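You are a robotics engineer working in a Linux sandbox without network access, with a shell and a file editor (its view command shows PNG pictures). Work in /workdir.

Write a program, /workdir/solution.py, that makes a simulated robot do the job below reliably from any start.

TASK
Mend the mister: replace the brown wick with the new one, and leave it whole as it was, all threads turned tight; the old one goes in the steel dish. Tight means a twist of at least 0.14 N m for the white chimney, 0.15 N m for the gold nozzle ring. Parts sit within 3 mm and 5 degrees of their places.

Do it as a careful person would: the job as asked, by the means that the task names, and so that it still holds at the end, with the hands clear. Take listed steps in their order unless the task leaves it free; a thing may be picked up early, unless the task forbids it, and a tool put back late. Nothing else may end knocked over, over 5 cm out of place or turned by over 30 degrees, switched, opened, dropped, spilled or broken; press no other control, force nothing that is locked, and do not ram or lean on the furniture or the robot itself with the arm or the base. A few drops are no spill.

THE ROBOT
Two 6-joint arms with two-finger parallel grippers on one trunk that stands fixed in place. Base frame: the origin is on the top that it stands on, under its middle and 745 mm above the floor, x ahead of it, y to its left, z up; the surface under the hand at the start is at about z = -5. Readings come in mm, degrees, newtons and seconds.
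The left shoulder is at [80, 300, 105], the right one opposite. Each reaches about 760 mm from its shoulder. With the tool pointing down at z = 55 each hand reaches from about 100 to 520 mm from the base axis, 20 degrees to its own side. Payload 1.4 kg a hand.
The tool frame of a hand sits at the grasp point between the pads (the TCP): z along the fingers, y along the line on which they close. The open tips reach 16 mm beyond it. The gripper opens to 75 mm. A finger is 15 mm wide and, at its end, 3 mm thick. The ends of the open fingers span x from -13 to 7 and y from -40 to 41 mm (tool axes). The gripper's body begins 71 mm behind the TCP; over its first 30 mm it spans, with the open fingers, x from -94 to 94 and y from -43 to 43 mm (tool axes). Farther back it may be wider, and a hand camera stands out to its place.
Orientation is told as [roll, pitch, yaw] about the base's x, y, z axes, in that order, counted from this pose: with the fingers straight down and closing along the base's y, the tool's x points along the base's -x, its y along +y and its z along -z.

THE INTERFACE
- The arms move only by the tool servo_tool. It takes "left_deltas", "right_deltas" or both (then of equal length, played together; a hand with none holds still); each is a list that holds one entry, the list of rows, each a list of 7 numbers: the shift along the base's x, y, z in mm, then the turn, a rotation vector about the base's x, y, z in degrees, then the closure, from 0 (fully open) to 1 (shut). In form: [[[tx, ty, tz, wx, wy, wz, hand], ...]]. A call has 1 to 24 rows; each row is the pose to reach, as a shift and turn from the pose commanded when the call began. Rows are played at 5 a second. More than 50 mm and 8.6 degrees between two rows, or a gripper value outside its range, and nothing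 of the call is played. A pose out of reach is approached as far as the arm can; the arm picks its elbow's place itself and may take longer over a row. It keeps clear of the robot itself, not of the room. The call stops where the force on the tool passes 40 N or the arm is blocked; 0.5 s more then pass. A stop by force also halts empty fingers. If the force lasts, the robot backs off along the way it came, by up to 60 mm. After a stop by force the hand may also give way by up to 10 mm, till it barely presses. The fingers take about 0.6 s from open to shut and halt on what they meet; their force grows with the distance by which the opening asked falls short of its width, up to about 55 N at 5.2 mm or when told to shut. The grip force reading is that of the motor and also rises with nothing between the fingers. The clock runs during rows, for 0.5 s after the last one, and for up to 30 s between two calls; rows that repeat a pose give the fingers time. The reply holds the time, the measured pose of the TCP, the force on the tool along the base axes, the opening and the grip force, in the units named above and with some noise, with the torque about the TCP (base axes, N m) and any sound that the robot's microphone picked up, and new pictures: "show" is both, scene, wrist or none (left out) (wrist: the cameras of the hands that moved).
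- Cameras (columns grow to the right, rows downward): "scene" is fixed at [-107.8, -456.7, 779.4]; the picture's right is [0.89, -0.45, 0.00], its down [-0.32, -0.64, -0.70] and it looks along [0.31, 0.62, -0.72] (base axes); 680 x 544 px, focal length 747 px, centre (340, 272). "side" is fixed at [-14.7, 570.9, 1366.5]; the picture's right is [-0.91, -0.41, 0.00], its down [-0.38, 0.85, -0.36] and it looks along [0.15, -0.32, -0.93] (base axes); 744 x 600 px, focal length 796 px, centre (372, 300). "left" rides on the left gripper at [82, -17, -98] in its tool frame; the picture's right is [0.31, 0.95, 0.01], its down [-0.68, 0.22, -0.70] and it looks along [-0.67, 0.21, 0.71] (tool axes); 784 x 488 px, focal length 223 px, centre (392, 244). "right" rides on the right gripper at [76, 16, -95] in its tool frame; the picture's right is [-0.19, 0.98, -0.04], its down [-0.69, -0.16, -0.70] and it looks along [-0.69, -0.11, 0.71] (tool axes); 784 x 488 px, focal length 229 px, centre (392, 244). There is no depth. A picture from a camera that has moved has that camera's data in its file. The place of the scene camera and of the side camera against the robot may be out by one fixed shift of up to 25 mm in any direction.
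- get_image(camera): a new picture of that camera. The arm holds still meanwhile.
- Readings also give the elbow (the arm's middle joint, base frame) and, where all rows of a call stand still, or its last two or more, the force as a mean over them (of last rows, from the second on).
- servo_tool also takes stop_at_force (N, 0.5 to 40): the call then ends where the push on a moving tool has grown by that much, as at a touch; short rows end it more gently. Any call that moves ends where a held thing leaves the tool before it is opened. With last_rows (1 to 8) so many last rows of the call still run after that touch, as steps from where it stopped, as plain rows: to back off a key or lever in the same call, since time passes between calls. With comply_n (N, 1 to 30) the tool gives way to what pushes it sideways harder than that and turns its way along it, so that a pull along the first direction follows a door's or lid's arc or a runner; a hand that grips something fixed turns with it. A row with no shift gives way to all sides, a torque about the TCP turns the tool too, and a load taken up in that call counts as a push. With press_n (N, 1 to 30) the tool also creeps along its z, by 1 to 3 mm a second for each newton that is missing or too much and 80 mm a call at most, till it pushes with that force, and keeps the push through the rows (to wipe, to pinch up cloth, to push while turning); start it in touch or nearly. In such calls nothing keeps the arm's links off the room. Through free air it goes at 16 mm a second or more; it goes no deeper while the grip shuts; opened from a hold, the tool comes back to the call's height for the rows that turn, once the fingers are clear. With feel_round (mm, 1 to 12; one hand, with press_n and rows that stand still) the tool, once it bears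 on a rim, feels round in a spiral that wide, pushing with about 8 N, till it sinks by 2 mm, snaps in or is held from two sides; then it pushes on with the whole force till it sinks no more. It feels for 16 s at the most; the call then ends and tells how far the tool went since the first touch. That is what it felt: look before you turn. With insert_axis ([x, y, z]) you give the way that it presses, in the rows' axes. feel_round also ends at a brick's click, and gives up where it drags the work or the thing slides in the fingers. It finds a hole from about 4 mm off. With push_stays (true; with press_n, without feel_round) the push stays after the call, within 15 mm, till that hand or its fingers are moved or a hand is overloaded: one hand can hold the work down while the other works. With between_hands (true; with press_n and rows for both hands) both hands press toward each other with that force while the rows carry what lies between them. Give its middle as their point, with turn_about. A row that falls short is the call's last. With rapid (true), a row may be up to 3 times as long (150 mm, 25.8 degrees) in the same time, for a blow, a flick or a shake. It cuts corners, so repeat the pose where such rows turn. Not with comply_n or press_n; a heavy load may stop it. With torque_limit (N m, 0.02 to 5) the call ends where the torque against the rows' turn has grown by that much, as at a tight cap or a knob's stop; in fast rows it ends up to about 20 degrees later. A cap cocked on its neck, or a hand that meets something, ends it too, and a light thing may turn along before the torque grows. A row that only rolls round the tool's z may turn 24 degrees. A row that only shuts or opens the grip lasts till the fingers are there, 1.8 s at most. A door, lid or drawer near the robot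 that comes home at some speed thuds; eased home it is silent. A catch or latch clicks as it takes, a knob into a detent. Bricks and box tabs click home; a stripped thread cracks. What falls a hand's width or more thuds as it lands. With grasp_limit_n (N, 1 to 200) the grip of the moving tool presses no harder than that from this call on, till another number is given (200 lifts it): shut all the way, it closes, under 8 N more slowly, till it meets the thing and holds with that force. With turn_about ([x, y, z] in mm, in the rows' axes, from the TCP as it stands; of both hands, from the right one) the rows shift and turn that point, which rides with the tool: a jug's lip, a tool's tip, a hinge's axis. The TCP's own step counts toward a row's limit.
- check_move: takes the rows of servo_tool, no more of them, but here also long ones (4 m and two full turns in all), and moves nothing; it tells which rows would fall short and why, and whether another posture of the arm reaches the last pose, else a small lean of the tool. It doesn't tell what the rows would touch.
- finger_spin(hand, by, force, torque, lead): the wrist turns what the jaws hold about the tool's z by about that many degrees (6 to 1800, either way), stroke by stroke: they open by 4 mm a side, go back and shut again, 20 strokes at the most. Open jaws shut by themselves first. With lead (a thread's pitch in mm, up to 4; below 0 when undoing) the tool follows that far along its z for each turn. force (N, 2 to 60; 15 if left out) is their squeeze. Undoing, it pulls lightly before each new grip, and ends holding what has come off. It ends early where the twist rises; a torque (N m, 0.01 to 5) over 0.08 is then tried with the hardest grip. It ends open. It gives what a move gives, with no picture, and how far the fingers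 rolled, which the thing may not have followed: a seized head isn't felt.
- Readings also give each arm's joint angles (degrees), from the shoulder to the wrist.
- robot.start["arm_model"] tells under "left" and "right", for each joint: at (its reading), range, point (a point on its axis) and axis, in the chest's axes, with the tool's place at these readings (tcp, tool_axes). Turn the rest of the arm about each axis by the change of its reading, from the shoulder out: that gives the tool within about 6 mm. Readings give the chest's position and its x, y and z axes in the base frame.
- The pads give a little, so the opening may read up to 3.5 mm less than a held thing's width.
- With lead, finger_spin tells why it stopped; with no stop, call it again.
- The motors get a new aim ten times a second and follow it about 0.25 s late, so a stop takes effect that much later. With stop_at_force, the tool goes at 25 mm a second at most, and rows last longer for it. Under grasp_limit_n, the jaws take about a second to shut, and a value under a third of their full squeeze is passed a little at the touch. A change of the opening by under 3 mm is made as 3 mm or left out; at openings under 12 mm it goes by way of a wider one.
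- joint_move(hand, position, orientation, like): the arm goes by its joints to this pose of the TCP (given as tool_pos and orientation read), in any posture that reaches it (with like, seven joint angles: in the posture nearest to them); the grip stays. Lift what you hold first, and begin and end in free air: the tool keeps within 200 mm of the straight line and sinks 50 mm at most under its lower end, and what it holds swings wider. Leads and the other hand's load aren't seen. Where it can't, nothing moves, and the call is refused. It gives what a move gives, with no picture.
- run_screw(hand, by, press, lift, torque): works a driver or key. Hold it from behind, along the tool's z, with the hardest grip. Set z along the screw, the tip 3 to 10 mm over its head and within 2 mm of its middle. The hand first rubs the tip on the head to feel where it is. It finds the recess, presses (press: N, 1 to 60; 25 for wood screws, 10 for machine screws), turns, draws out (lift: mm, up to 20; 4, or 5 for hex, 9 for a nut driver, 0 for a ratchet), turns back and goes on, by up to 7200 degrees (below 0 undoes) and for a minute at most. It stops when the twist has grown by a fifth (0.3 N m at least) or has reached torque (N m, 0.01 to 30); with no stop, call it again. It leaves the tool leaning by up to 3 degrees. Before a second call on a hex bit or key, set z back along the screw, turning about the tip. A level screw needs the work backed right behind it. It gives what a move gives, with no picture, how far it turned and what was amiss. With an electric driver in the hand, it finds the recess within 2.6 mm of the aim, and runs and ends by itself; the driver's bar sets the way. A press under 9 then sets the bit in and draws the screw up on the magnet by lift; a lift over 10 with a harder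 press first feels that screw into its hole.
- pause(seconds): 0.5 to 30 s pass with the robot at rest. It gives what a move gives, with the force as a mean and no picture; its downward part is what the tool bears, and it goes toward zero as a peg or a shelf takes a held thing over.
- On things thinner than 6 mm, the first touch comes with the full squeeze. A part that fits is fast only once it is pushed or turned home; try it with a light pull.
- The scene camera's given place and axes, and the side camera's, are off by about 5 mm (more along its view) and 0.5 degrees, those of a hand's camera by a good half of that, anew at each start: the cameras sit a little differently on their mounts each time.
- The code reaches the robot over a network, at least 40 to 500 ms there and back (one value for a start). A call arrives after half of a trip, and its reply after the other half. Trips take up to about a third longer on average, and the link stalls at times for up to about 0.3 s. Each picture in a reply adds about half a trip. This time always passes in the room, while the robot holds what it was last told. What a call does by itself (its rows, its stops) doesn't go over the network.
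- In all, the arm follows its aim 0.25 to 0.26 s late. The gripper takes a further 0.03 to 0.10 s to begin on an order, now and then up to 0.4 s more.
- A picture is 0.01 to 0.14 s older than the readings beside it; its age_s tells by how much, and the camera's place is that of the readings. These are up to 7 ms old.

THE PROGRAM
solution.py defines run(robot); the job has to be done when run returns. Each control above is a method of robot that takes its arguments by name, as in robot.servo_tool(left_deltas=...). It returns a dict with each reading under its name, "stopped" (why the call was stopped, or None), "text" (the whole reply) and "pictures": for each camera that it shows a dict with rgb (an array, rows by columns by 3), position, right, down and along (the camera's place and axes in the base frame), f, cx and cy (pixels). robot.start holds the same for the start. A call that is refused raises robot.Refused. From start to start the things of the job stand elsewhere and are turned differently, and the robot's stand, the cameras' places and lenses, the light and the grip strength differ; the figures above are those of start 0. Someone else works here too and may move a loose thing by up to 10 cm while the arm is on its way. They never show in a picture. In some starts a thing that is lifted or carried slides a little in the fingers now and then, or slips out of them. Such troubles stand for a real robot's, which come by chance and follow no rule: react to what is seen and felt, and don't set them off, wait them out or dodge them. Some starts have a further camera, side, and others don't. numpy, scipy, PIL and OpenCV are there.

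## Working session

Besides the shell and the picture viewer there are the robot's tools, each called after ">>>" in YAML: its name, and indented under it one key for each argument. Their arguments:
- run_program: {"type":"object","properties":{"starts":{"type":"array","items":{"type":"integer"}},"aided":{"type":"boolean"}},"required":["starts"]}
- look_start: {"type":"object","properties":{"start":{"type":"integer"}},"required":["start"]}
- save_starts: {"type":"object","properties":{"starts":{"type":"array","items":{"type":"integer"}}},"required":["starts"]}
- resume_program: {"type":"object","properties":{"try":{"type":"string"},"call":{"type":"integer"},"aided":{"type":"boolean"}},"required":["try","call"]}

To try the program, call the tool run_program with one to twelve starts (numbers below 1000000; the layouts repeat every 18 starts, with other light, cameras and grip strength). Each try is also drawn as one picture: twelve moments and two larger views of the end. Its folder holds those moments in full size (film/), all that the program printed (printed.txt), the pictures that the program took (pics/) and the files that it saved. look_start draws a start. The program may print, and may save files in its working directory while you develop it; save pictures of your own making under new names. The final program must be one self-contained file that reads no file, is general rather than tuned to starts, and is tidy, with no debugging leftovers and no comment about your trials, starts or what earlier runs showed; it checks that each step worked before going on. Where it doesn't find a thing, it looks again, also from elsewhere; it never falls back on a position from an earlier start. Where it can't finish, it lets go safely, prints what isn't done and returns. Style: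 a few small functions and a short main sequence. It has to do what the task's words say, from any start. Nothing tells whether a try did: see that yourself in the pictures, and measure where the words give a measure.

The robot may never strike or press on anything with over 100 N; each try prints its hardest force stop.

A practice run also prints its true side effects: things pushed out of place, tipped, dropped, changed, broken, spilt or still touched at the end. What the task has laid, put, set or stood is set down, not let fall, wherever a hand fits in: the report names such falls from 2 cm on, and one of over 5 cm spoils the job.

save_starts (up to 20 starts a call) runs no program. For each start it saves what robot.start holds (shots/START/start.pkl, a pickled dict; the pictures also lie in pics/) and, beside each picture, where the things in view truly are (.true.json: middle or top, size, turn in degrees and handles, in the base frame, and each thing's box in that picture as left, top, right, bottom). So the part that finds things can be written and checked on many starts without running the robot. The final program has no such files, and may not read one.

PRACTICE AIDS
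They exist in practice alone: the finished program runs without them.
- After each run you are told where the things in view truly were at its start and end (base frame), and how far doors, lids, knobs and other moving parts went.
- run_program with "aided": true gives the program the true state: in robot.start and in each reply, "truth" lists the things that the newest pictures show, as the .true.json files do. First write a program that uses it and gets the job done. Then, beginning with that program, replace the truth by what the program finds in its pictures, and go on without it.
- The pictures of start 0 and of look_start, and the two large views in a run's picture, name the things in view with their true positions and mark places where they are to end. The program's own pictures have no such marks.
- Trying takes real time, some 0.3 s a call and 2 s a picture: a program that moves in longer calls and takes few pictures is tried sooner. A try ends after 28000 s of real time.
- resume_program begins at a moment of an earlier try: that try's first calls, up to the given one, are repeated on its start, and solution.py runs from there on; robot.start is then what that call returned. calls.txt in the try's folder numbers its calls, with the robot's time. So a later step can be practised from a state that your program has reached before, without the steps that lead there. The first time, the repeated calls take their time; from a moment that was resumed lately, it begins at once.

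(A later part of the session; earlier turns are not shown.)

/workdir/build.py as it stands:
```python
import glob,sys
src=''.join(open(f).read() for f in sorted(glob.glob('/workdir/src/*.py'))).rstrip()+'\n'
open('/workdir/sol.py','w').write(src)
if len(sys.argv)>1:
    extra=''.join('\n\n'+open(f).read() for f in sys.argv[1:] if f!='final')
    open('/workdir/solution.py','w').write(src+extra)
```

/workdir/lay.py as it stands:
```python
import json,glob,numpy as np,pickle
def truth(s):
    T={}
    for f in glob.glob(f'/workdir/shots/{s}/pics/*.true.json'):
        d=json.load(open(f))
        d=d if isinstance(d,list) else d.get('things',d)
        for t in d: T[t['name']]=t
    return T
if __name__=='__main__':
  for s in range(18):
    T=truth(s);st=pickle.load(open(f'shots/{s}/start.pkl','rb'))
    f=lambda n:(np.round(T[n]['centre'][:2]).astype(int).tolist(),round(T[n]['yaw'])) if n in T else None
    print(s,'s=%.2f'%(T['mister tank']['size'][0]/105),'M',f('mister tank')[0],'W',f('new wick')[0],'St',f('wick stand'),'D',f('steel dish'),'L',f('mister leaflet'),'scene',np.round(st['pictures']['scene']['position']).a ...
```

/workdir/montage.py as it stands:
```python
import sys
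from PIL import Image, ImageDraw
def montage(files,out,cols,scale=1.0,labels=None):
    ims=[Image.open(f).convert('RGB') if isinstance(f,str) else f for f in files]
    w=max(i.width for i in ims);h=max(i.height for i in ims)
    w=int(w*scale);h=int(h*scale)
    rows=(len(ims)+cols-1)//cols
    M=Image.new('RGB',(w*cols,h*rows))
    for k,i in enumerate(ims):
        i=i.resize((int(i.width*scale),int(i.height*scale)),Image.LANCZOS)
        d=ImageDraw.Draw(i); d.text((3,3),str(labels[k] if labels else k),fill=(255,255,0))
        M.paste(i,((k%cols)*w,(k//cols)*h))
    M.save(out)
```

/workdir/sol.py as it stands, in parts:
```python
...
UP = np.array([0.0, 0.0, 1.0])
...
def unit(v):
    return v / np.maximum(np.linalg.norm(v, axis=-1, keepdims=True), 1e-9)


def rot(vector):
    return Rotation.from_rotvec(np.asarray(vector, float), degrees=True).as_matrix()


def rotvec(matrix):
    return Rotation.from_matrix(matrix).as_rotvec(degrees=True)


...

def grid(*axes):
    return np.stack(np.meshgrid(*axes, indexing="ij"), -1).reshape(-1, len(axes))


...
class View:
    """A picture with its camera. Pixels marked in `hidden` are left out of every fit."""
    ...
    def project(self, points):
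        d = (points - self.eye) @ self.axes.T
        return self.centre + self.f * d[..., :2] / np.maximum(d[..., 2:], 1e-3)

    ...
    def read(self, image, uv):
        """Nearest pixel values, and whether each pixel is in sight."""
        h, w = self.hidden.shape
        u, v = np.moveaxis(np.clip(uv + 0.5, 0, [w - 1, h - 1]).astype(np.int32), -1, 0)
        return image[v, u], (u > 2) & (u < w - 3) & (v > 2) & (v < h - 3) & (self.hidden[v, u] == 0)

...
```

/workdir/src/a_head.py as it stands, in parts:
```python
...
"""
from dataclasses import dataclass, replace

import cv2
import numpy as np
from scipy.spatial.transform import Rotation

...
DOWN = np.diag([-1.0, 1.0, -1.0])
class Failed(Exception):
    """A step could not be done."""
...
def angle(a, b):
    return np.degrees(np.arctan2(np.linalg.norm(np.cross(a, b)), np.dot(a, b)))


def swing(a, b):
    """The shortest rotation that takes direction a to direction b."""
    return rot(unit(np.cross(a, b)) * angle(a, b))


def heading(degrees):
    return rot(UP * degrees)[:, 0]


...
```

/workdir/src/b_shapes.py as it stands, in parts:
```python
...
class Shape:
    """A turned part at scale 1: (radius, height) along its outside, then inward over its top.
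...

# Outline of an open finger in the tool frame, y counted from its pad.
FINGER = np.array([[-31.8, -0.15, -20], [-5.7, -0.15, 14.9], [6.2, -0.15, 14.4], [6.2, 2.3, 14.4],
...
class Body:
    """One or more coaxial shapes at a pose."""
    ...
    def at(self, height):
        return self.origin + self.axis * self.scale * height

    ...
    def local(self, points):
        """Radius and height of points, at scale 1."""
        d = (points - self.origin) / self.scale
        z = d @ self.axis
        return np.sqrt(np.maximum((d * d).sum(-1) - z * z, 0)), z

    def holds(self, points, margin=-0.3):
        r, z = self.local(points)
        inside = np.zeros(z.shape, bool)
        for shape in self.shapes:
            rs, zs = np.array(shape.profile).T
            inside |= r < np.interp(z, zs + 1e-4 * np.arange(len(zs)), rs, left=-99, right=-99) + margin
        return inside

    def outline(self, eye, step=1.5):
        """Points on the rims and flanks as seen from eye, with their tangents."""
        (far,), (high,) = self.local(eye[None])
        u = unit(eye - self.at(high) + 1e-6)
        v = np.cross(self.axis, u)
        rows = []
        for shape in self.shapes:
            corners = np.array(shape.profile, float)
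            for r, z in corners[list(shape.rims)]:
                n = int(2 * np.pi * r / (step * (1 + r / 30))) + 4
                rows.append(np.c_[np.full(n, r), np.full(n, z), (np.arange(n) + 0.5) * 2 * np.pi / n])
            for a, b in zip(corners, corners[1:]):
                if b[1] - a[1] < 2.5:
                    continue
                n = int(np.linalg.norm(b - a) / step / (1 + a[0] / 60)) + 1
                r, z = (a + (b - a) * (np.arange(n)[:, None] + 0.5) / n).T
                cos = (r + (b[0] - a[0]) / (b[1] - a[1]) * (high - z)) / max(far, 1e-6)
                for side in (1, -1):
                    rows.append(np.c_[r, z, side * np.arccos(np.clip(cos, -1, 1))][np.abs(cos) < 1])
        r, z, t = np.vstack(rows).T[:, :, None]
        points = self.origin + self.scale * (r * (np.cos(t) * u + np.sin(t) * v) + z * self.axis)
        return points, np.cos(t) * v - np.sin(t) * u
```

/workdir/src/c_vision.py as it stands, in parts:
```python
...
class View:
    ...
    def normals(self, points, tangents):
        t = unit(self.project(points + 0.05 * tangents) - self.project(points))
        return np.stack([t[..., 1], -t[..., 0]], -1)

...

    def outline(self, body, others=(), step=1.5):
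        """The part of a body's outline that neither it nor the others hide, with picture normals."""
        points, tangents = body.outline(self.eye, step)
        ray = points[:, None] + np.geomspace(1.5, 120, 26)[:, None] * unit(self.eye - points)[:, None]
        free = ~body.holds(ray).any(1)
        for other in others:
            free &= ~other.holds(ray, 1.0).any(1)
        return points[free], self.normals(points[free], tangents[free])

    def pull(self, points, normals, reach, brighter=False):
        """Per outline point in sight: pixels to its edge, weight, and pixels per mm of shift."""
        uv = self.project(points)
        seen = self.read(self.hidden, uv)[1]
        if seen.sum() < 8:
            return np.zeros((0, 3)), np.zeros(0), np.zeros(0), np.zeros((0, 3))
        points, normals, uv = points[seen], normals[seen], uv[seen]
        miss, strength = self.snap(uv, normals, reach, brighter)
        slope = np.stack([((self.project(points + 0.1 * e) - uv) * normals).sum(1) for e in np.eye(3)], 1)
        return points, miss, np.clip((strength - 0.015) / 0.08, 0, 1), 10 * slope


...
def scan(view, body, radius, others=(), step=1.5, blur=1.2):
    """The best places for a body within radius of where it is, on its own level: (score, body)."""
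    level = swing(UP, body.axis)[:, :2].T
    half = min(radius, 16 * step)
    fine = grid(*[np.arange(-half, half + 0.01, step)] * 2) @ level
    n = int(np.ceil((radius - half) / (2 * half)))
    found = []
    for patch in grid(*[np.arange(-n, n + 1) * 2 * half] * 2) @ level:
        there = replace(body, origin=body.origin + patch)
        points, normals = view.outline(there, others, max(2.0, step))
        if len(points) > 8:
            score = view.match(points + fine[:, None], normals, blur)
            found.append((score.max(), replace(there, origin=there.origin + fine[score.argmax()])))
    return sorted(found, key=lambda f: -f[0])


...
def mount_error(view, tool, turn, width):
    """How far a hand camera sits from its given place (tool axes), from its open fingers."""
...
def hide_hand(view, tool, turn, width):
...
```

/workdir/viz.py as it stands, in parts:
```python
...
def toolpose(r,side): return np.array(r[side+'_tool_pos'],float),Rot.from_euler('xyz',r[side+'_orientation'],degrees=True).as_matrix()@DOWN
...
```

View /workdir/m1.png

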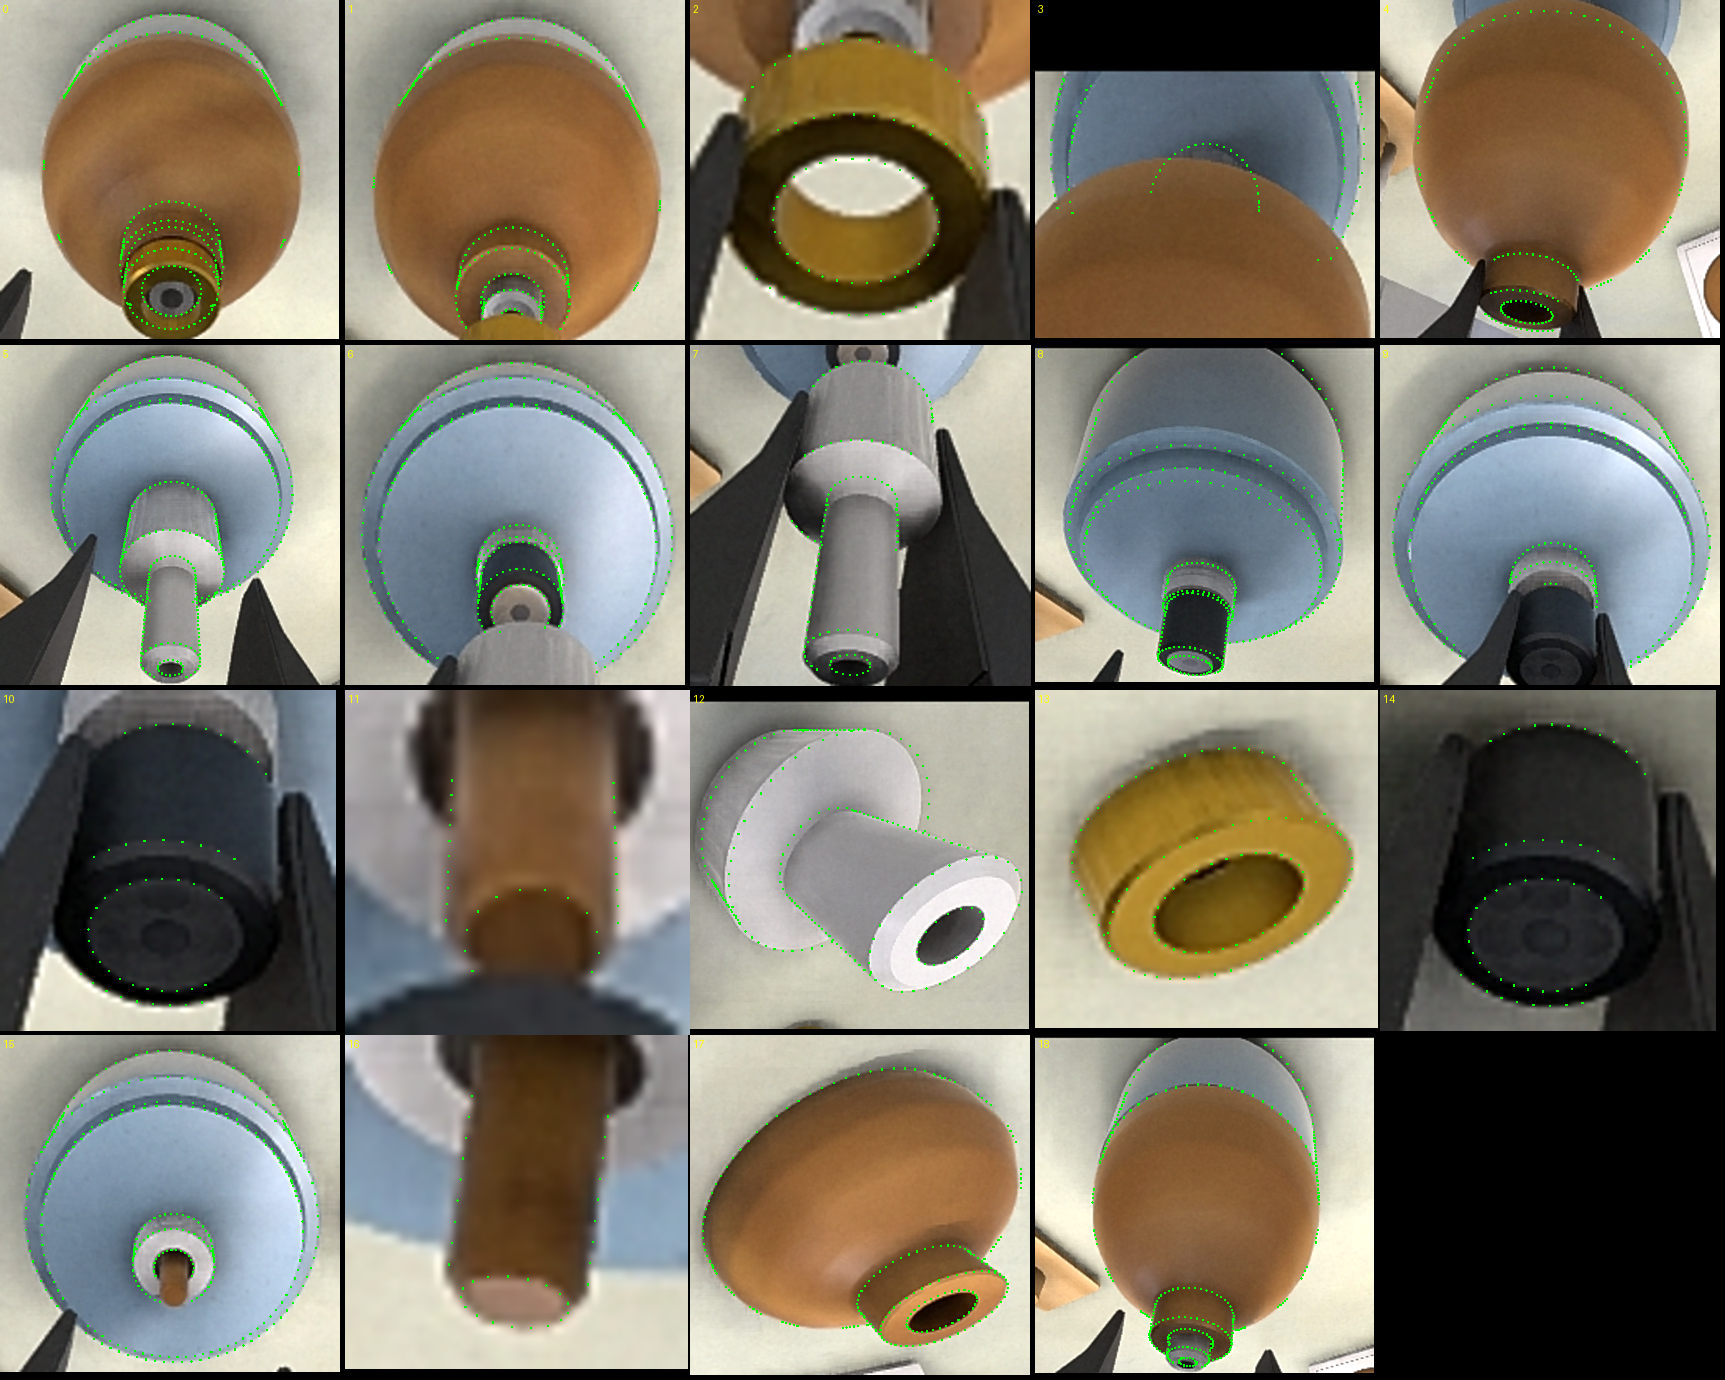

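```bash
cd /workdir
python3 - <<'E'
import pickle,numpy as np
np.set_printoptions(precision=2,suppress=True,linewidth=200)
for s in (0,7):
  st=pickle.load(open(f'shots/{s}/start.pkl','rb'))
  m=st['arm_model']['left']
  for k,v in m.items(): print(k,np.array(v).tolist() if s==0 or k in('tcp','at') else '')
  print(st['chest position'],st['chest axes'])
print([k for k in st])
print(st['pictures']['left'].keys())
for s in range(0,18,2):
  st=pickle.load(open(f'shots/{s}/start.pkl','rb'));print(s,st['left_tool_pos'],st['left_orientation'],st['right_tool_pos'],st['left_ft_force'],st['left_ft_torque'],st['chest position'],st['left_width'],round(st['pictures']['left']['f']))
E
```

```text
at [0.28, 24.72, 0.01, 73.15, 81.6, 89.54, 0.79]
range [[-148.0, 173.0], [-88.0, 118.0], [0.0, 0.0], [2.0, 175.0], [-88.0, 88.0], [2.0, 178.0], [-118.0, 118.0]]
point [[60.0, 300.0, -40.9], [80.0, 299.9, 0.0], [80.0, 299.9, 0.0], [190.4, 299.3, 239.8], [441.3, 298.1, 265.7], [481.5, 298.0, 192.1], [442.3, 297.9, 156.4]]
axis [[0.0, 0.0, -1.0], [0.0048, 1.0, 0.0], [0.0, 0.0, 0.0], [0.0048, 1.0, 0.0], [0.0048, 1.0, 0.0], [0.9999, -0.0048, 0.0091], [-0.0091, 0.0081, 0.9999]]
slides [False, False, False, False, False, False, False]
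tcp [399.5, 296.4, 25.0]
tool_axes [[-0.9999, -0.0089, -0.009], [-0.0088, 0.9999, -0.0081], [0.0091, -0.0081, -0.9999]]
[0.1, 0.1, 104.9] [[1.0, 0.0, 0.0], [0.0, 1.0, 0.0], [0.0, 0.0, 1.0]]
at [0.16, 24.61, 0.01, 74.2, 80.8, 89.45, 0.82]
range 
point 
axis 
slides 
tcp [398.9, 296.8, 21.2]
tool_axes 
[0.1, 0.1, 105.0] [[1.0, 0.0, 0.0], [0.0, 1.0, 0.0], [0.0, 0.0, 1.0]]
['stopped', 'text', 'clock', 'left_tool_pos', 'left_orientation', 'left_ft_force', 'left_ft_torque', 'left_width', 'left_finger_force', 'left_joint angles', 'left_elbow', 'right_tool_pos', 'right_orientation', 'right_ft_force', 'right_ft_torque', 'right_width', 'right_finger_force', 'right_joint angles', 'right_elbow', 'chest position', 'chest axes', 'pictures', 'arm_model']
dict_keys(['position', 'right', 'down', 'along', 'f', 'cx', 'cy', 'age_s', 'rgb'])
0 [399.5, 296.4, 130.1] [-0.5, -0.5, 0.5] [399.4, -297.6, 130.8] [0.0, -0.4, -1.1] [0.02, 0.0, -0.03] [0.1, 0.1, 104.9] 74.9 223
2 [399.1, 296.3, 130.2] [-0.5, -0.4, 0.5] [398.9, -296.8, 130.8] [0.5, -0.3, 0.1] [-0.02, 0.03, -0.01] [-0.0, 0.2, 104.9] 75.1 237
4 [399.6, 296.5, 115.2] [-0.6, -0.6, 0.4] [399.1, -296.4, 130.9] [0.0, -0.8, 0.8] [0.01, 0.02, -0.02] [-0.0, -0.1, 104.9] 75.1 242
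6 [399.3, 296.8, 130.4] [-0.4, -0.4, 0.4] [399.6, -296.6, 130.7] [-0.1, 0.0, -0.4] [0.03, -0.04, 0.01] [0.0, 0.0, 104.9] 74.9 231
8 [399.5, 295.5, 128.4] [-0.7, -0.5, 0.3] [308.6, -296.5, 130.2] [-0.2, 0.3, 0.0] [-0.02, 0.03, -0.02] [0.0, -0.1, 105.0] 75.0 211
10 [303.3, 526.4, 132.6] [-0.1, -0.6, 0.5] [397.8, -296.2, 132.1] [0.0, -0.2, 0.0] [-0.02, -0.03, 0.01] [0.0, -0.0, 105.0] 74.9 221
12 [308.6, 296.7, 144.3] [-0.5, -0.4, 0.4] [399.3, -297.0, 130.7] [0.2, -0.3, 0.0] [0.02, -0.02, -0.01] [-0.2, -0.1, 105.0] 75.1 223
14 [399.0, 296.5, 129.3] [-0.5, -0.4, 0.6] [308.6, -296.7, 130.3] [-0.2, 0.4, 0.4] [-0.02, 0.01, 0.03] [-0.1, -0.0, 105.1] 74.9 248
16 [308.3, 296.2, 129.7] [-0.6, -0.4, 0.3] [399.1, -296.2, 130.7] [0.6, 0.0, 0.2] [0.01, -0.06, 0.03] [0.2, 0.2, 104.9] 75.0 204
```

```bash
cd /workdir; cat > src/d_arm.py <<'E'
# ---------------------------------------------------------------- kinematics and clearance

class Arm:
    """The geometry of one arm. Joint angles come as arrays of n by 6."""

    def __init__(self, start, side):
        model, chest = start["arm_model"][side], np.array(start["chest position"])
        self.used = np.ptp(model["range"], axis=1) > 0
        self.at, self.range, self.points, self.axes = (
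            np.array(model[key], float)[self.used] for key in ("at", "range", "point", "axis"))
        self.points += chest
        self.base = self.points[0] * [1, 1, 0]
        self.tcp, self.turn = chest + model["tcp"], rot(rotvec(np.transpose(model["tool_axes"])))

    def chain(self, q):
        """Tool position and axes, and a point and the axis of each joint."""
        turn, shift = np.tile(np.eye(3), (len(q), 1, 1)), np.zeros((len(q), 3))
        points, axes = [], []
        for point, axis, by in zip(self.points, unit(self.axes), (q - self.at).T):
            points.append(turn @ point + shift)
            axes.append(turn @ axis)
            turn = turn @ rot(by[:, None] * axis)
            shift = points[-1] - turn @ point
        return turn @ self.tcp + shift, turn @ self.turn, np.stack(points, 1), np.stack(axes, 1)

    def solve(self, p, turn, limits, seed=None):
        """Joint angles for tool poses, and how far each pose is missed."""
        turn = np.reshape(turn, (-1, 3, 3))
        p = np.broadcast_to(p, (len(turn), 3))
        q = np.tile((0, 20, 80, 60, 90, 0) if seed is None else seed, (len(p), 1)).astype(float)
        if seed is None:
            q[:, 0] = -bearing(p - 150 * turn[:, :, 2] - self.base)
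        for _ in range(25):
            tool, axes, points, joints = self.chain(q)
            miss = np.c_[p - tool, 3.5 * rotvec(turn @ axes.transpose(0, 2, 1))]
            if np.abs(miss).max() < 0.02:
                break
            slope = np.concatenate([np.radians(np.cross(joints, tool[:, None] - points)), 3.5 * joints], 2)
            step = np.linalg.solve(slope @ slope.transpose(0, 2, 1) + 0.02 * np.eye(6), slope @ miss[..., None])[..., 0]
            q = np.clip(q + step / np.maximum(np.abs(step).max(1, keepdims=True) / 25, 1), *limits.T)
        return q, np.linalg.norm(miss, axis=1)

    def balls(self, q, carried):
        """Balls (x, y, z, radius) that cover the links, then those carried in the tool frame."""
        p, turn, points, axes = self.chain(q)
        shoulder, elbow, wrist = points[:, 1], points[:, 2], points[:, 3]
        hump = elbow + 60 * np.cross(unit(wrist - elbow), axes[:, 2]) + 0.15 * (wrist - elbow)
        centres = [a + (b - a) * t for a, b in ((shoulder, elbow), (hump, wrist)) for t in np.linspace(0, 1, 6)]
        links = np.concatenate([np.stack(centres, 1), np.full((len(q), 12, 1), 42)], 2)
        carried = np.tile(carried, (len(q), 1, 1))
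        carried[..., :3] = carried[..., :3] @ turn.transpose(0, 2, 1) + p[:, None]
        return np.concatenate([links, carried], 1)


def gripper_balls(width, camera):
    """Balls (x, y, z, radius) in the tool frame that cover a gripper and its camera."""
    finger = np.array([[0, 0, 9, 7], [-5, 1, -2, 12], [-12, 4, -20, 19], [-22, 11, -48, 28]], float)
    body = [[-44, 0, -85, 50], [-44, 0, -125, 42], [-60, 0, -170, 48], [25, camera[1] / 2, -120, 20],
            [*(camera + [6, 0, -9]), 28]]
    return np.vstack([(finger + [0, width / 2, 0, 0]) * [1, side, 1, 1] for side in (1, -1)] + [body])


def rod_distance(points, a, b):
    along = np.clip(((points - a) * (b - a)).sum(-1) / ((b - a) ** 2).sum(-1), 0, 1)
    return np.linalg.norm(points - a - along[..., None] * (b - a), axis=-1)


E
python3 - <<'E'
import re
p='/workdir/src/a_head.py';s=open(p).read()
s=s.replace('''def grid(''','''def bearing(v):
    return np.degrees(np.arctan2(v[..., 1], v[..., 0]))


def grid(''')
open(p,'w').write(s)
E
python3 build.py; cat > dev_balls.py <<'E'
from viz import *
from sol import *
ims=[]
POLE=[((0,0,25),58),((0,0,80),45),((-20,0,150),25),((-50,0,250),25),((-80,0,350),25),((-110,0,450),25),((-140,0,550),25)]
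for s in (9,7,14,4,10,1):
    st=pickle.load(open(f'shots/{s}/start.pkl','rb'));c=st['pictures']['scene'];v=View(c)
    im=Image.fromarray(np.clip(c['rgb']*1.5,0,255).astype(np.uint8));d=ImageDraw.Draw(im)
    B=[np.array([[*p,r] for p,r in POLE])]
    for side in ('left','right'):
        a=Arm(st,side);q=np.array(st[side+'_joint angles'])[a.used][None]
        p,R=toolpose(st,side);cam=(np.array(st['pictures'][side]['position'])-p)@R
        B.append(a.balls(q,gripper_balls(75,cam))[0])
    for b in np.vstack(B):
        z=(b[:3]-v.eye)@v.axes[2]
        if z<50: continue
        u,w=v.project(b[:3]);r=b[3]*v.f/z;d.ellipse((u-r,w-r,u+r,w+r),outline=(0,255,0))
    ims.append(im)
montage(ims,'m1.png',3,0.85)
E
python3 dev_balls.py
```

```text
(no output)
```

View /workdir/m1.png

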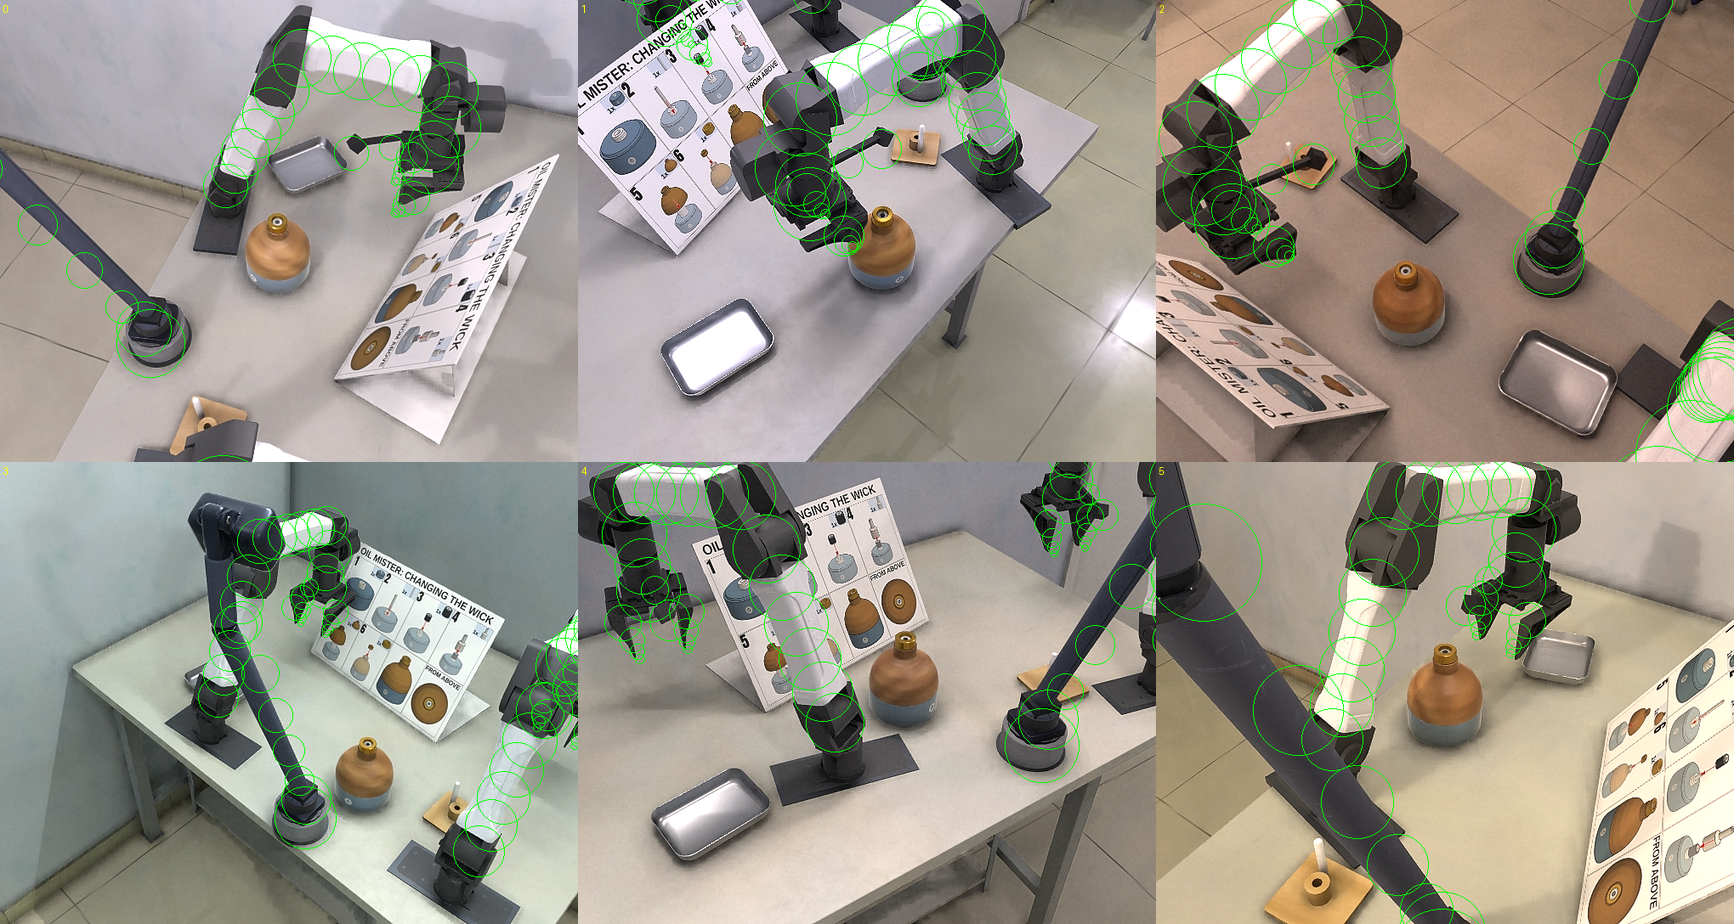

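```bash
cd /workdir; cat > dev_leaf.py <<'E'
from viz import *
from sol import *
from lay import truth
ims=[]
for s,cam in ((16,'scene'),(11,'scene'),(13,'left'),(0,'side')):
    st=pickle.load(open(f'shots/{s}/start.pkl','rb'));v=View(st['pictures'][cam]);t=truth(s)['mister leaflet']
    R=rot(UP*t['yaw']);o=np.r_[t['centre'][:2],t['foot_top_z'][0]]
    lean=np.radians(26.8)
    a,b=np.meshgrid(np.arange(-240,240.),np.arange(330,-30.,-1))
    P=np.stack([a,-96+b*np.sin(lean),b*np.cos(lean)],-1)@R.T+o
    im=cv2.remap(v.rgb,v.project(P).astype(np.float32),None,cv2.INTER_CUBIC)
    ims.append(Image.fromarray(np.clip(im*1.5,0,255).astype(np.uint8)))
montage(ims,'m1.png',2,1.5)
E
python3 dev_leaf.py
```

```text
(no output)
```

View /workdir/m1.png

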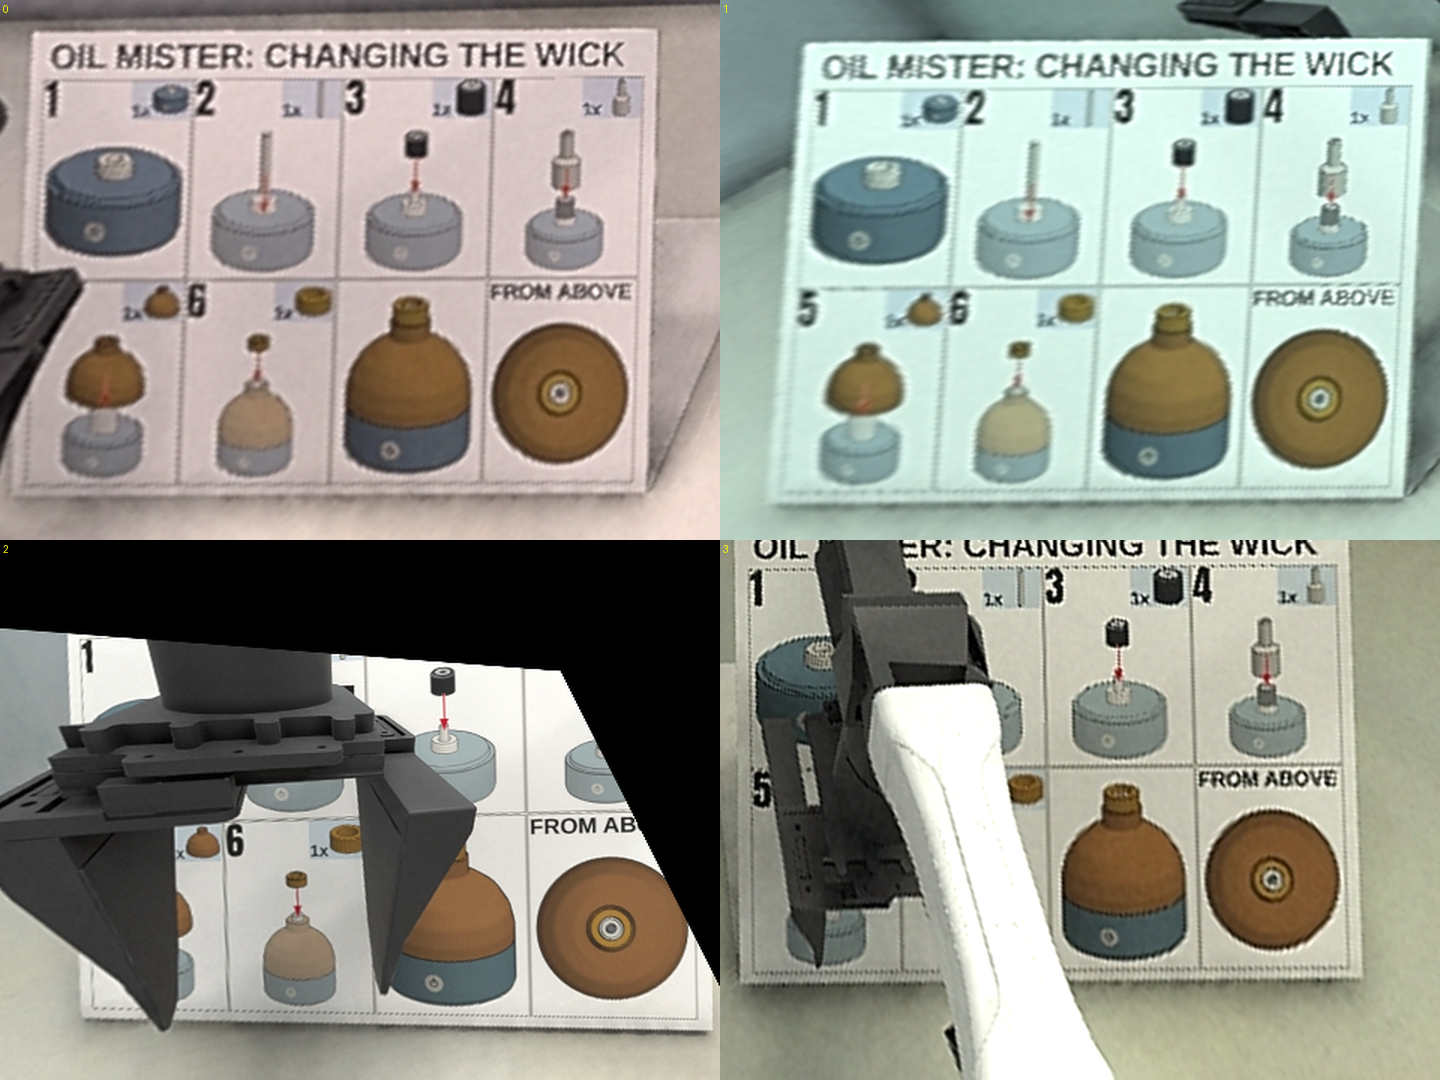

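```bash
cd /workdir
python3 - <<'E'
p='/workdir/src/d_arm.py';s=open(p).read()
s=s.replace('''    body = [[-44, 0, -85, 50], [-44, 0, -125, 42], [-60, 0, -170, 48], [25, camera[1] / 2, -120, 20],
            [*(camera + [6, 0, -9]), 28]]''','''    body = [[-44, 0, -85, 50], [-44, 0, -125, 42], [25, camera[1] / 2, -120, 20], [*(camera + [6, 0, -9]), 28]]''')
s=s.replace('''        links = np.concatenate([np.stack(centres, 1), np.full((len(q), 12, 1), 42)], 2)''','''        centres += [points[:, 4] + axes[:, 4] * out for out in (-35, 15)]
        links = np.concatenate([np.stack(centres, 1), np.full((len(q), LINK_BALLS, 1), 42)], 2)''')
s=s.replace('''class Arm:''','''LINK_BALLS = 14
POLE = (([0, 0, -50], [0, 0, 40], 60), ([0, 0, 70], [-175, 0, 560], 26))  # the trunk's post: rods


class Arm:''')
s+='''class Room:
    """What is known of the things on the table."""

    def __init__(self):
        self.table = -5.0
        self.floor = 300.0  # nothing may go lower than this over unexplored table
        self.leaflet = None  # foot centre and axes
        self.things = {}

    def distance(self, points, skip=()):
        """A lower bound of the distance from points to the table, the post and the things."""
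        gaps = [points[..., 2] - max(self.table, self.floor)]
        gaps += [rod_distance(points, np.array(a), np.array(b)) - r for a, b, r in POLE]
        if self.leaflet:
            u, n, z = np.moveaxis((points - self.leaflet[0]) @ self.leaflet[1], -1, 0)
            gaps.append(np.max([np.abs(u) - 210, n - 97, z - 265, -(n + 96) * 0.89 + z * 0.45], 0) - 12)
        for name, body in self.things.items():
            if name not in skip:
                r, z = body.local(points)
                for shape in body.shapes:
                    out = np.maximum([r - shape.radius, z - shape.top, shape.foot - z], 0)
                    gaps.append(body.scale * np.linalg.norm(out, axis=0))
        return np.min(gaps, 0)


'''
open(p,'w').write(s)
E
cat > src/e_hand.py <<'E'
# ---------------------------------------------------------------- moving a hand

class Hand:
    """One arm with its gripper and camera. Poses are readings corrected by the joint offsets."""

    def __init__(self, robot, side, room):
        self.robot, self.side, self.room, self.other = robot, side, room, None
        self.arm = Arm(robot.start, side)
        self.offset = np.zeros(6)
        self.friction = np.array([0.15, 0.3, 0.4, 0.55, 0.3, 0.55])  # degrees by which each joint trails
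        self.slack = np.zeros(6)
        self.closure = 0.0
        self.held = None  # the body in the fingers, in the tool frame
        self.note(robot.start)
        view = View(robot.start["pictures"][side])
        self.mount = mount_error(view, self.p, self.turn, self.width)
        self.camera = (view.eye - self.p) @ self.turn + self.mount
        self.camera_axes = view.axes @ self.turn

    def note(self, reply):
        self.reply = reply
        self.width = self.read("width")
        turn = Rotation.from_euler("xyz", self.read("orientation"), degrees=True).as_matrix() @ DOWN
        seed = self.read("joint angles")[self.arm.used]
        self.motors = self.arm.solve(self.read("tool_pos"), turn, self.arm.range + [-5, 5], seed)[0][0]
        self.correct(self.offset)

    def correct(self, offset):
        self.offset, self.q = offset, self.motors + offset
        self.p, self.turn = (x[0] for x in self.arm.chain(self.q[None])[:2])
        self.limits = self.arm.range + [2, -2] + offset[:, None]

    def read(self, name):
        return np.array(self.reply[f"{self.side}_{name}"], float)

    def view(self):
        view = View(self.robot.get_image(camera=self.side)["pictures"][self.side])
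        view.eye, view.axes = self.p + self.turn @ self.camera, self.camera_axes @ self.turn.T
        hide_hand(view, self.p, self.turn, self.width)
        return view

    def servo(self, rows, **options):
        rows = [[*map(float, row), float(self.closure)] for row in rows]
        self.note(self.robot.servo_tool(**{f"{self.side}_deltas": [rows]}, **options))
        return self.reply["stopped"]

    def play(self, path, **options):
        """Run through joint poses, the command leading each joint by its friction. Returns why it stopped."""
        for part in np.array_split(path, -(-len(path) // 23)):
            aims, slack, last = [self.motors + self.slack], self.slack, self.q
            for q in part:
                slack, last = np.clip(slack + 8 * (q - last), -self.friction, self.friction), q
                aims.append(q - self.offset + slack)
            p, turn = self.arm.chain(np.array(aims))[:2]
            rows = np.c_[p[1:] - p[0], rotvec(turn[1:] @ turn[0].T)]
            stopped = self.servo(np.vstack([rows, rows[-1]]), **options)
            self.slack = np.clip(aims[-1] - self.motors, -self.friction, self.friction)
            if stopped:
                return stopped

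    def line(self, p, turn, step=20):
        """Joint poses along the straight way to a tool pose."""
        by = rotvec(turn @ self.turn.T)
        t = np.linspace(0, 1, 2 + int(max(np.linalg.norm(p - self.p) / step, np.linalg.norm(by) / 6)))[1:, None]
        return self.arm.solve(self.p + t * (p - self.p), rot(t * by) @ self.turn, self.limits, self.q)[0]

    def glide(self, p, turn=None, tolerance=0.7, tries=4):
        """Go straight to a pose and take up what the soft joints leave undone."""
        turn = self.turn if turn is None else turn
        for _ in range(tries):
            path = self.line(p, turn)
            if self.play(path):
                raise Failed(f"the {self.side} hand met something: {self.reply['stopped']}")
            (aim,), (axes,) = self.arm.chain(path[-1:])[:2]
            if np.linalg.norm(aim - self.p) < tolerance and angle(axes[:, 2], self.turn[:, 2]) < tolerance:
                break

    def balls(self, q, held=None):
        """Balls round the arm, the gripper and a held body."""
        carried = [gripper_balls(self.width, self.camera)]
        held = held or self.held
        return self.arm.balls(q, np.vstack(carried + [held.balls()] if held else carried))

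    def clearance(self, q, skip=(), held=None):
        """The least distance to the room and to the robot itself, for each joint pose."""
        balls = self.balls(q, held)
        centres, radii = balls[..., :3], balls[..., 3]
        gaps = [self.room.distance(centres[:, 2:], skip) - radii[:, 2:]]
        others = np.vstack([self.other.balls(self.other.q[None])[0], [*(self.other.arm.base + 40 * UP), 55]])
        gaps.append(cdist(centres.reshape(-1, 3), others[:, :3]).__sub__(others[:, 3]).min(1).reshape(radii.shape) - radii)
        for a, b in ((self.arm.base, centres[:, :1]), (centres[:, :1], centres[:, 5:6])):
            gaps.append(rod_distance(centres[:, LINK_BALLS:], a, b) - radii[:, LINK_BALLS:] - 42)
        return np.concatenate(gaps, 1).min(1)

    def between(self, *corners):
        """Joint poses through the corners, close enough together to be rows."""
        parts = []
        for a, b in zip(corners, corners[1:]):
            rows = np.abs(b - a) @ [12, 12, 9, 5, 4, 2] / 45, np.abs(b - a).sum() / 10
            p, turn = self.arm.chain(np.linspace(a, b, 9))[:2]
            rows = (np.linalg.norm(np.diff(p, axis=0), axis=1).max() / 30,
                    np.linalg.norm(rotvec(turn[1:] @ turn[:-1].transpose(0, 2, 1)), axis=1).max() / 6.5)
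            parts.append(np.linspace(a, b, 2 + int(8 * max(rows)))[1:])
        return np.vstack(parts)

    def route(self, goal, margin=25):
        """A short joint path to the goal that keeps clear of things."""
        ends = self.clearance(np.array([self.q, goal]))
        random = np.random.default_rng(0)
        best = (np.inf, None)
        for attempt in range(300):
            corners = np.linspace(self.q, goal, 2 + min(attempt, 1) + attempt // 100)
            noise = random.normal(size=corners[1:-1].shape) * [12, 12, 15, 20, 12, 20] * random.uniform(0.2, 2)
            corners[1:-1] = np.clip(corners[1:-1] + noise, *self.limits.T)
            path = self.between(*corners)
            if len(path) < best[0]:
                gaps = self.clearance(path)
                cost = len(path) + 0.5 * np.maximum(margin - gaps, 0).sum()
                if cost < best[0] and gaps.min() > min(*ends - 3, 10):
                    best = cost, path
            if attempt % 50 == 0 and best[1] is not None and (attempt or gaps.min() > min(*ends - 1, margin)):
                break
        if best[1] is None:
            raise Failed(f"no free way for the {self.side} arm")
        return best[1]

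    def travel(self, goal):
        if self.play(self.route(goal)):
            raise Failed(f"the {self.side} arm met something: {self.reply['stopped']}")

    def open(self, width):
        self.closure = float(np.clip(1 - width / 75, 0, 1))
        self.servo(np.zeros((1, 6)))


E
python3 - <<'E'
p='/workdir/src/a_head.py';s=open(p).read()
s=s.replace('from scipy.spatial.transform','from scipy.spatial.distance import cdist\nfrom scipy.spatial.transform')
s=s.replace('from dataclasses import dataclass, replace\n','from dataclasses import dataclass, replace\nfrom functools import cached_property\n')
s=s.replace('from scipy.spatial.distance','from scipy.interpolate import PchipInterpolator\nfrom scipy.spatial.distance')
open(p,'w').write(s)
p='/workdir/src/b_shapes.py';s=open(p).read()
a=s.index('TANK = ');b=s.index('# Outline of an open finger')
s=s[:a].rstrip()+'''

    @cached_property
    def samples(self):
        """Points (radius, height, angle) round the rims, and (radius, height, slope) up the flanks."""
        corners = np.array(self.profile, float)
        rims = [grid([r], [z], np.arange(0.5, n) * 2 * np.pi / n)
                for r, z in corners[list(self.rims)] for n in [int(5 * r) + 12]]
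        flanks = []
        for a, b in zip(corners, corners[1:]):
            n = int(b[1] - a[1]) + 1
            if b[1] > a[1] and (n > 2 or self is COVER):
                along = a + (b - a) * np.arange(0.5, n)[:, None] / n
                flanks.append(np.c_[along, np.full(n, (b[0] - a[0]) / (b[1] - a[1]))])
        return np.vstack(rims), np.vstack(flanks)


def smooth(*corners):
    r, z = np.transpose(corners)
    fine = np.linspace(z[0], z[-1], 240)
    return tuple(zip(PchipInterpolator(z, r)(fine), fine))


TANK = Shape("tank", ((52.5, 0), (52.5, 43.5), (46.3, 43.5), (46.3, 48.2), (14, 48.2), (14, 60.1), (6.8, 60.1)), (0, 1, 2, 3, 4, 5, 6))
WICK = Shape("wick", ((3.6, 11.3), (4.7, 12.5), (4.7, 75.8), (3.6, 77)), (0, 3))
HEAD = Shape("mist head", ((12.5, 60.1), (12.5, 81.8), (11, 83.3), (8.5, 83.3)), (0, 1, 3))
CHIMNEY = Shape("chimney", ((18.8, 48.9), (18.8, 84.8), (8.4, 84.8), (8.4, 124.4), (6.3, 126.3), (3.6, 126.3)), (0, 1, 2, 3, 5))
DOME = smooth((52.5, 44), (52.5, 56), (50.8, 66), (46.8, 76), (40.5, 85), (31.5, 93), (22.7, 99.5), (16.7, 103.5))
COVER = Shape("cover", DOME + ((16.7, 117), (9.3, 117)), (0, -3, -2, -1))
RING = Shape("nozzle ring", ((14.6, 117), (14.6, 130.1), (9.1, 130.1)), (0, 1, 2))

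'''+s[b:]
a=s.index('    def outline(self, eye')
s=s[:a]+'''    def balls(self):
        """Balls (x, y, z, radius) that about fill the body."""
        balls = []
        for shape in self.shapes:
            r = min(shape.radius, (shape.top - shape.foot) / 2, 18.8)
            ring = [heading(a) * (shape.radius - r) for a in range(0, 360, 45)] if shape.radius > r + 2 else [0 * UP]
            for z in np.linspace(shape.foot + r, shape.top - r, 2 + int((shape.top - shape.foot) / 30)):
                balls += [[*(self.at(z) + self.scale * swing(UP, self.axis) @ out), self.scale * r] for out in ring]
        return np.array(balls)

    def outline(self, eye):
        """Points on the rims and flanks as seen from eye, with their tangents."""
        (far,), (high,) = self.local(eye[None])
        u = unit(eye - self.at(high) + 1e-6)
        v = np.cross(self.axis, u)
        rows = []
        for rims, flanks in (shape.samples for shape in self.shapes):
            r, z, slope = flanks.T
            cos = (r + slope * (high - z)) / max(far, 1e-6)
            rows += [rims] + [np.c_[r, z, side * np.arccos(np.clip(cos, -1, 1))][np.abs(cos) < 1] for side in (1, -1)]
        r, z, t = np.vstack(rows).T[:, :, None]
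        points = self.origin + self.scale * (r * (np.cos(t) * u + np.sin(t) * v) + z * self.axis)
        return points, np.cos(t) * v - np.sin(t) * u


'''
open(p,'w').write(s)
p='/workdir/src/c_vision.py';s=open(p).read()
a=s.index('    def outline(self, body');b=s.index('    def pull(')
s=s[:a]+'''    def outline(self, body, others=(), gap=2.5):
        """Outline points, about gap pixels apart, that neither the body nor the others hide, with normals."""
        points, tangents = body.outline(self.eye)
        keep = np.unique(np.floor(self.project(points) / gap) @ [1, 1e5], return_index=True)[1]
        points, tangents = points[keep], tangents[keep]
        ray = points[:, None] + np.geomspace(1.5, 120, 26)[:, None] * unit(self.eye - points)[:, None]
        free = ~body.holds(ray).any(1)
        for other in others:
            free &= ~other.holds(ray, 1.0).any(1)
        return points[free], self.normals(points[free], tangents[free])

'''+s[b:]
s=s.replace("view.outline(there, others, max(2.0, step))","view.outline(there, others, 4)")
open(p,'w').write(s)
E
python3 build.py
cat > exp/log.py <<'E'
import pickle, time
np.set_printoptions(precision=2, suppress=True, linewidth=200)
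LOG = []
class Logged:
    def __init__(s, r): s.r = r; s.start = r.start; s.Refused = r.Refused; LOG.append(('start', {}, r.start))
    def __getattr__(s, n):
        def f(**k):
            r = getattr(s.r, n)(**k); LOG.append((n, k, r)); return r
        return f
def truth(r): return {t['name']: t for t in r.get('truth', [])}
E
cat > exp/e9.py <<'E'
def main(robot):
    T=truth(robot.start);room=Room();L,Rr=Hand(robot,'left',room),Hand(robot,'right',room);L.other,Rr.other=Rr,L
    t=T['mister tank'];s=t['size'][0]/105;o=np.r_[t['centre'][:2],t['foot_top_z'][0]]
    M=Body((TANK,COVER,RING),o,UP,s);room.things['m']=M
    l=T['mister leaflet'];room.leaflet=(np.r_[l['centre'][:2],o[2]],rot(UP*l['yaw']));room.floor=-5
    for h in (L,Rr):
        a=bearing(h.p-h.arm.base);h.glide(np.r_[h.p[:2],170],tries=1)
        R=rot(UP*a)@rot([0,-35,0])@DOWN
        h.glide(np.r_[h.p[:2],305],R,tries=1);h.glide(h.arm.base+290*heading(a)+305*UP,R,tries=1)
        print(h.side,h.q,h.p,h.mount)
        for j in (-110,0,110):
            h.play(h.between(h.q,np.r_[h.q[:5],j]));h.view()
        h.play(h.between(h.q,np.r_[h.q[:5],0]))
    for c in robot.start['pictures']:
        if c not in('left','right'): robot.get_image(camera=c)
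    room.floor=90
    h=min((L,Rr),key=lambda h:np.linalg.norm(h.arm.base-o));rng=np.random.default_rng(1)
    n=1500;Rs=rot(UP*rng.uniform(-180,180,(n,1)))@rot(np.c_[rng.normal(0,10,n),-rng.uniform(-10,45,n),np.zeros(n)])@DOWN
    P=o+np.c_[rng.normal(0,50,(n,2)),rng.uniform(150,260,n)]
    q,miss=h.arm.solve(P,Rs,h.limits);cam=P+Rs@h.camera;d=(M.at(80)-cam);loc=np.einsum('ni,nij->nj',d,Rs)@h.camera_axes.T
    ok=(miss<.5)&(h.clearance(q)>25)&(np.abs(loc[:,0]/loc[:,2])<.6)&(loc[:,1]/loc[:,2]<-.15)&(loc[:,1]/loc[:,2]>-.7)&(loc[:,2]>0)&(loc[:,2]<240)
    Q=q[ok][:14];Q=Q[np.argsort(Q[:,5])];print(ok.sum())
    for k,g in enumerate(Q):
        t0=time.process_time();h.travel(g);h.view();print(k,h.q-g,h.read('ft_force'),round(time.process_time()-t0,1))
        if k in (4,9):
            for dv in ([0,0,3],[0,0,-3],[2,0,0],[-2,0,0],[0,2,0],[0,-2,0],[0,0,20],[0,0,-20]):
                p,R=h.p+dv,h.turn;E=[]
                for i in range(2): h.glide(p,R,tries=1);E.append(round(float(np.linalg.norm(h.p-p)),1))
                print('   ',dv,E,end='')
            print()
def run(robot):
    try: main(Logged(robot))
    finally: pickle.dump(LOG,open('log.pkl','wb'))
E
python3 build.py exp/log.py exp/e9.py; python3 -c "import solution"
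```

```text
(no output)
```

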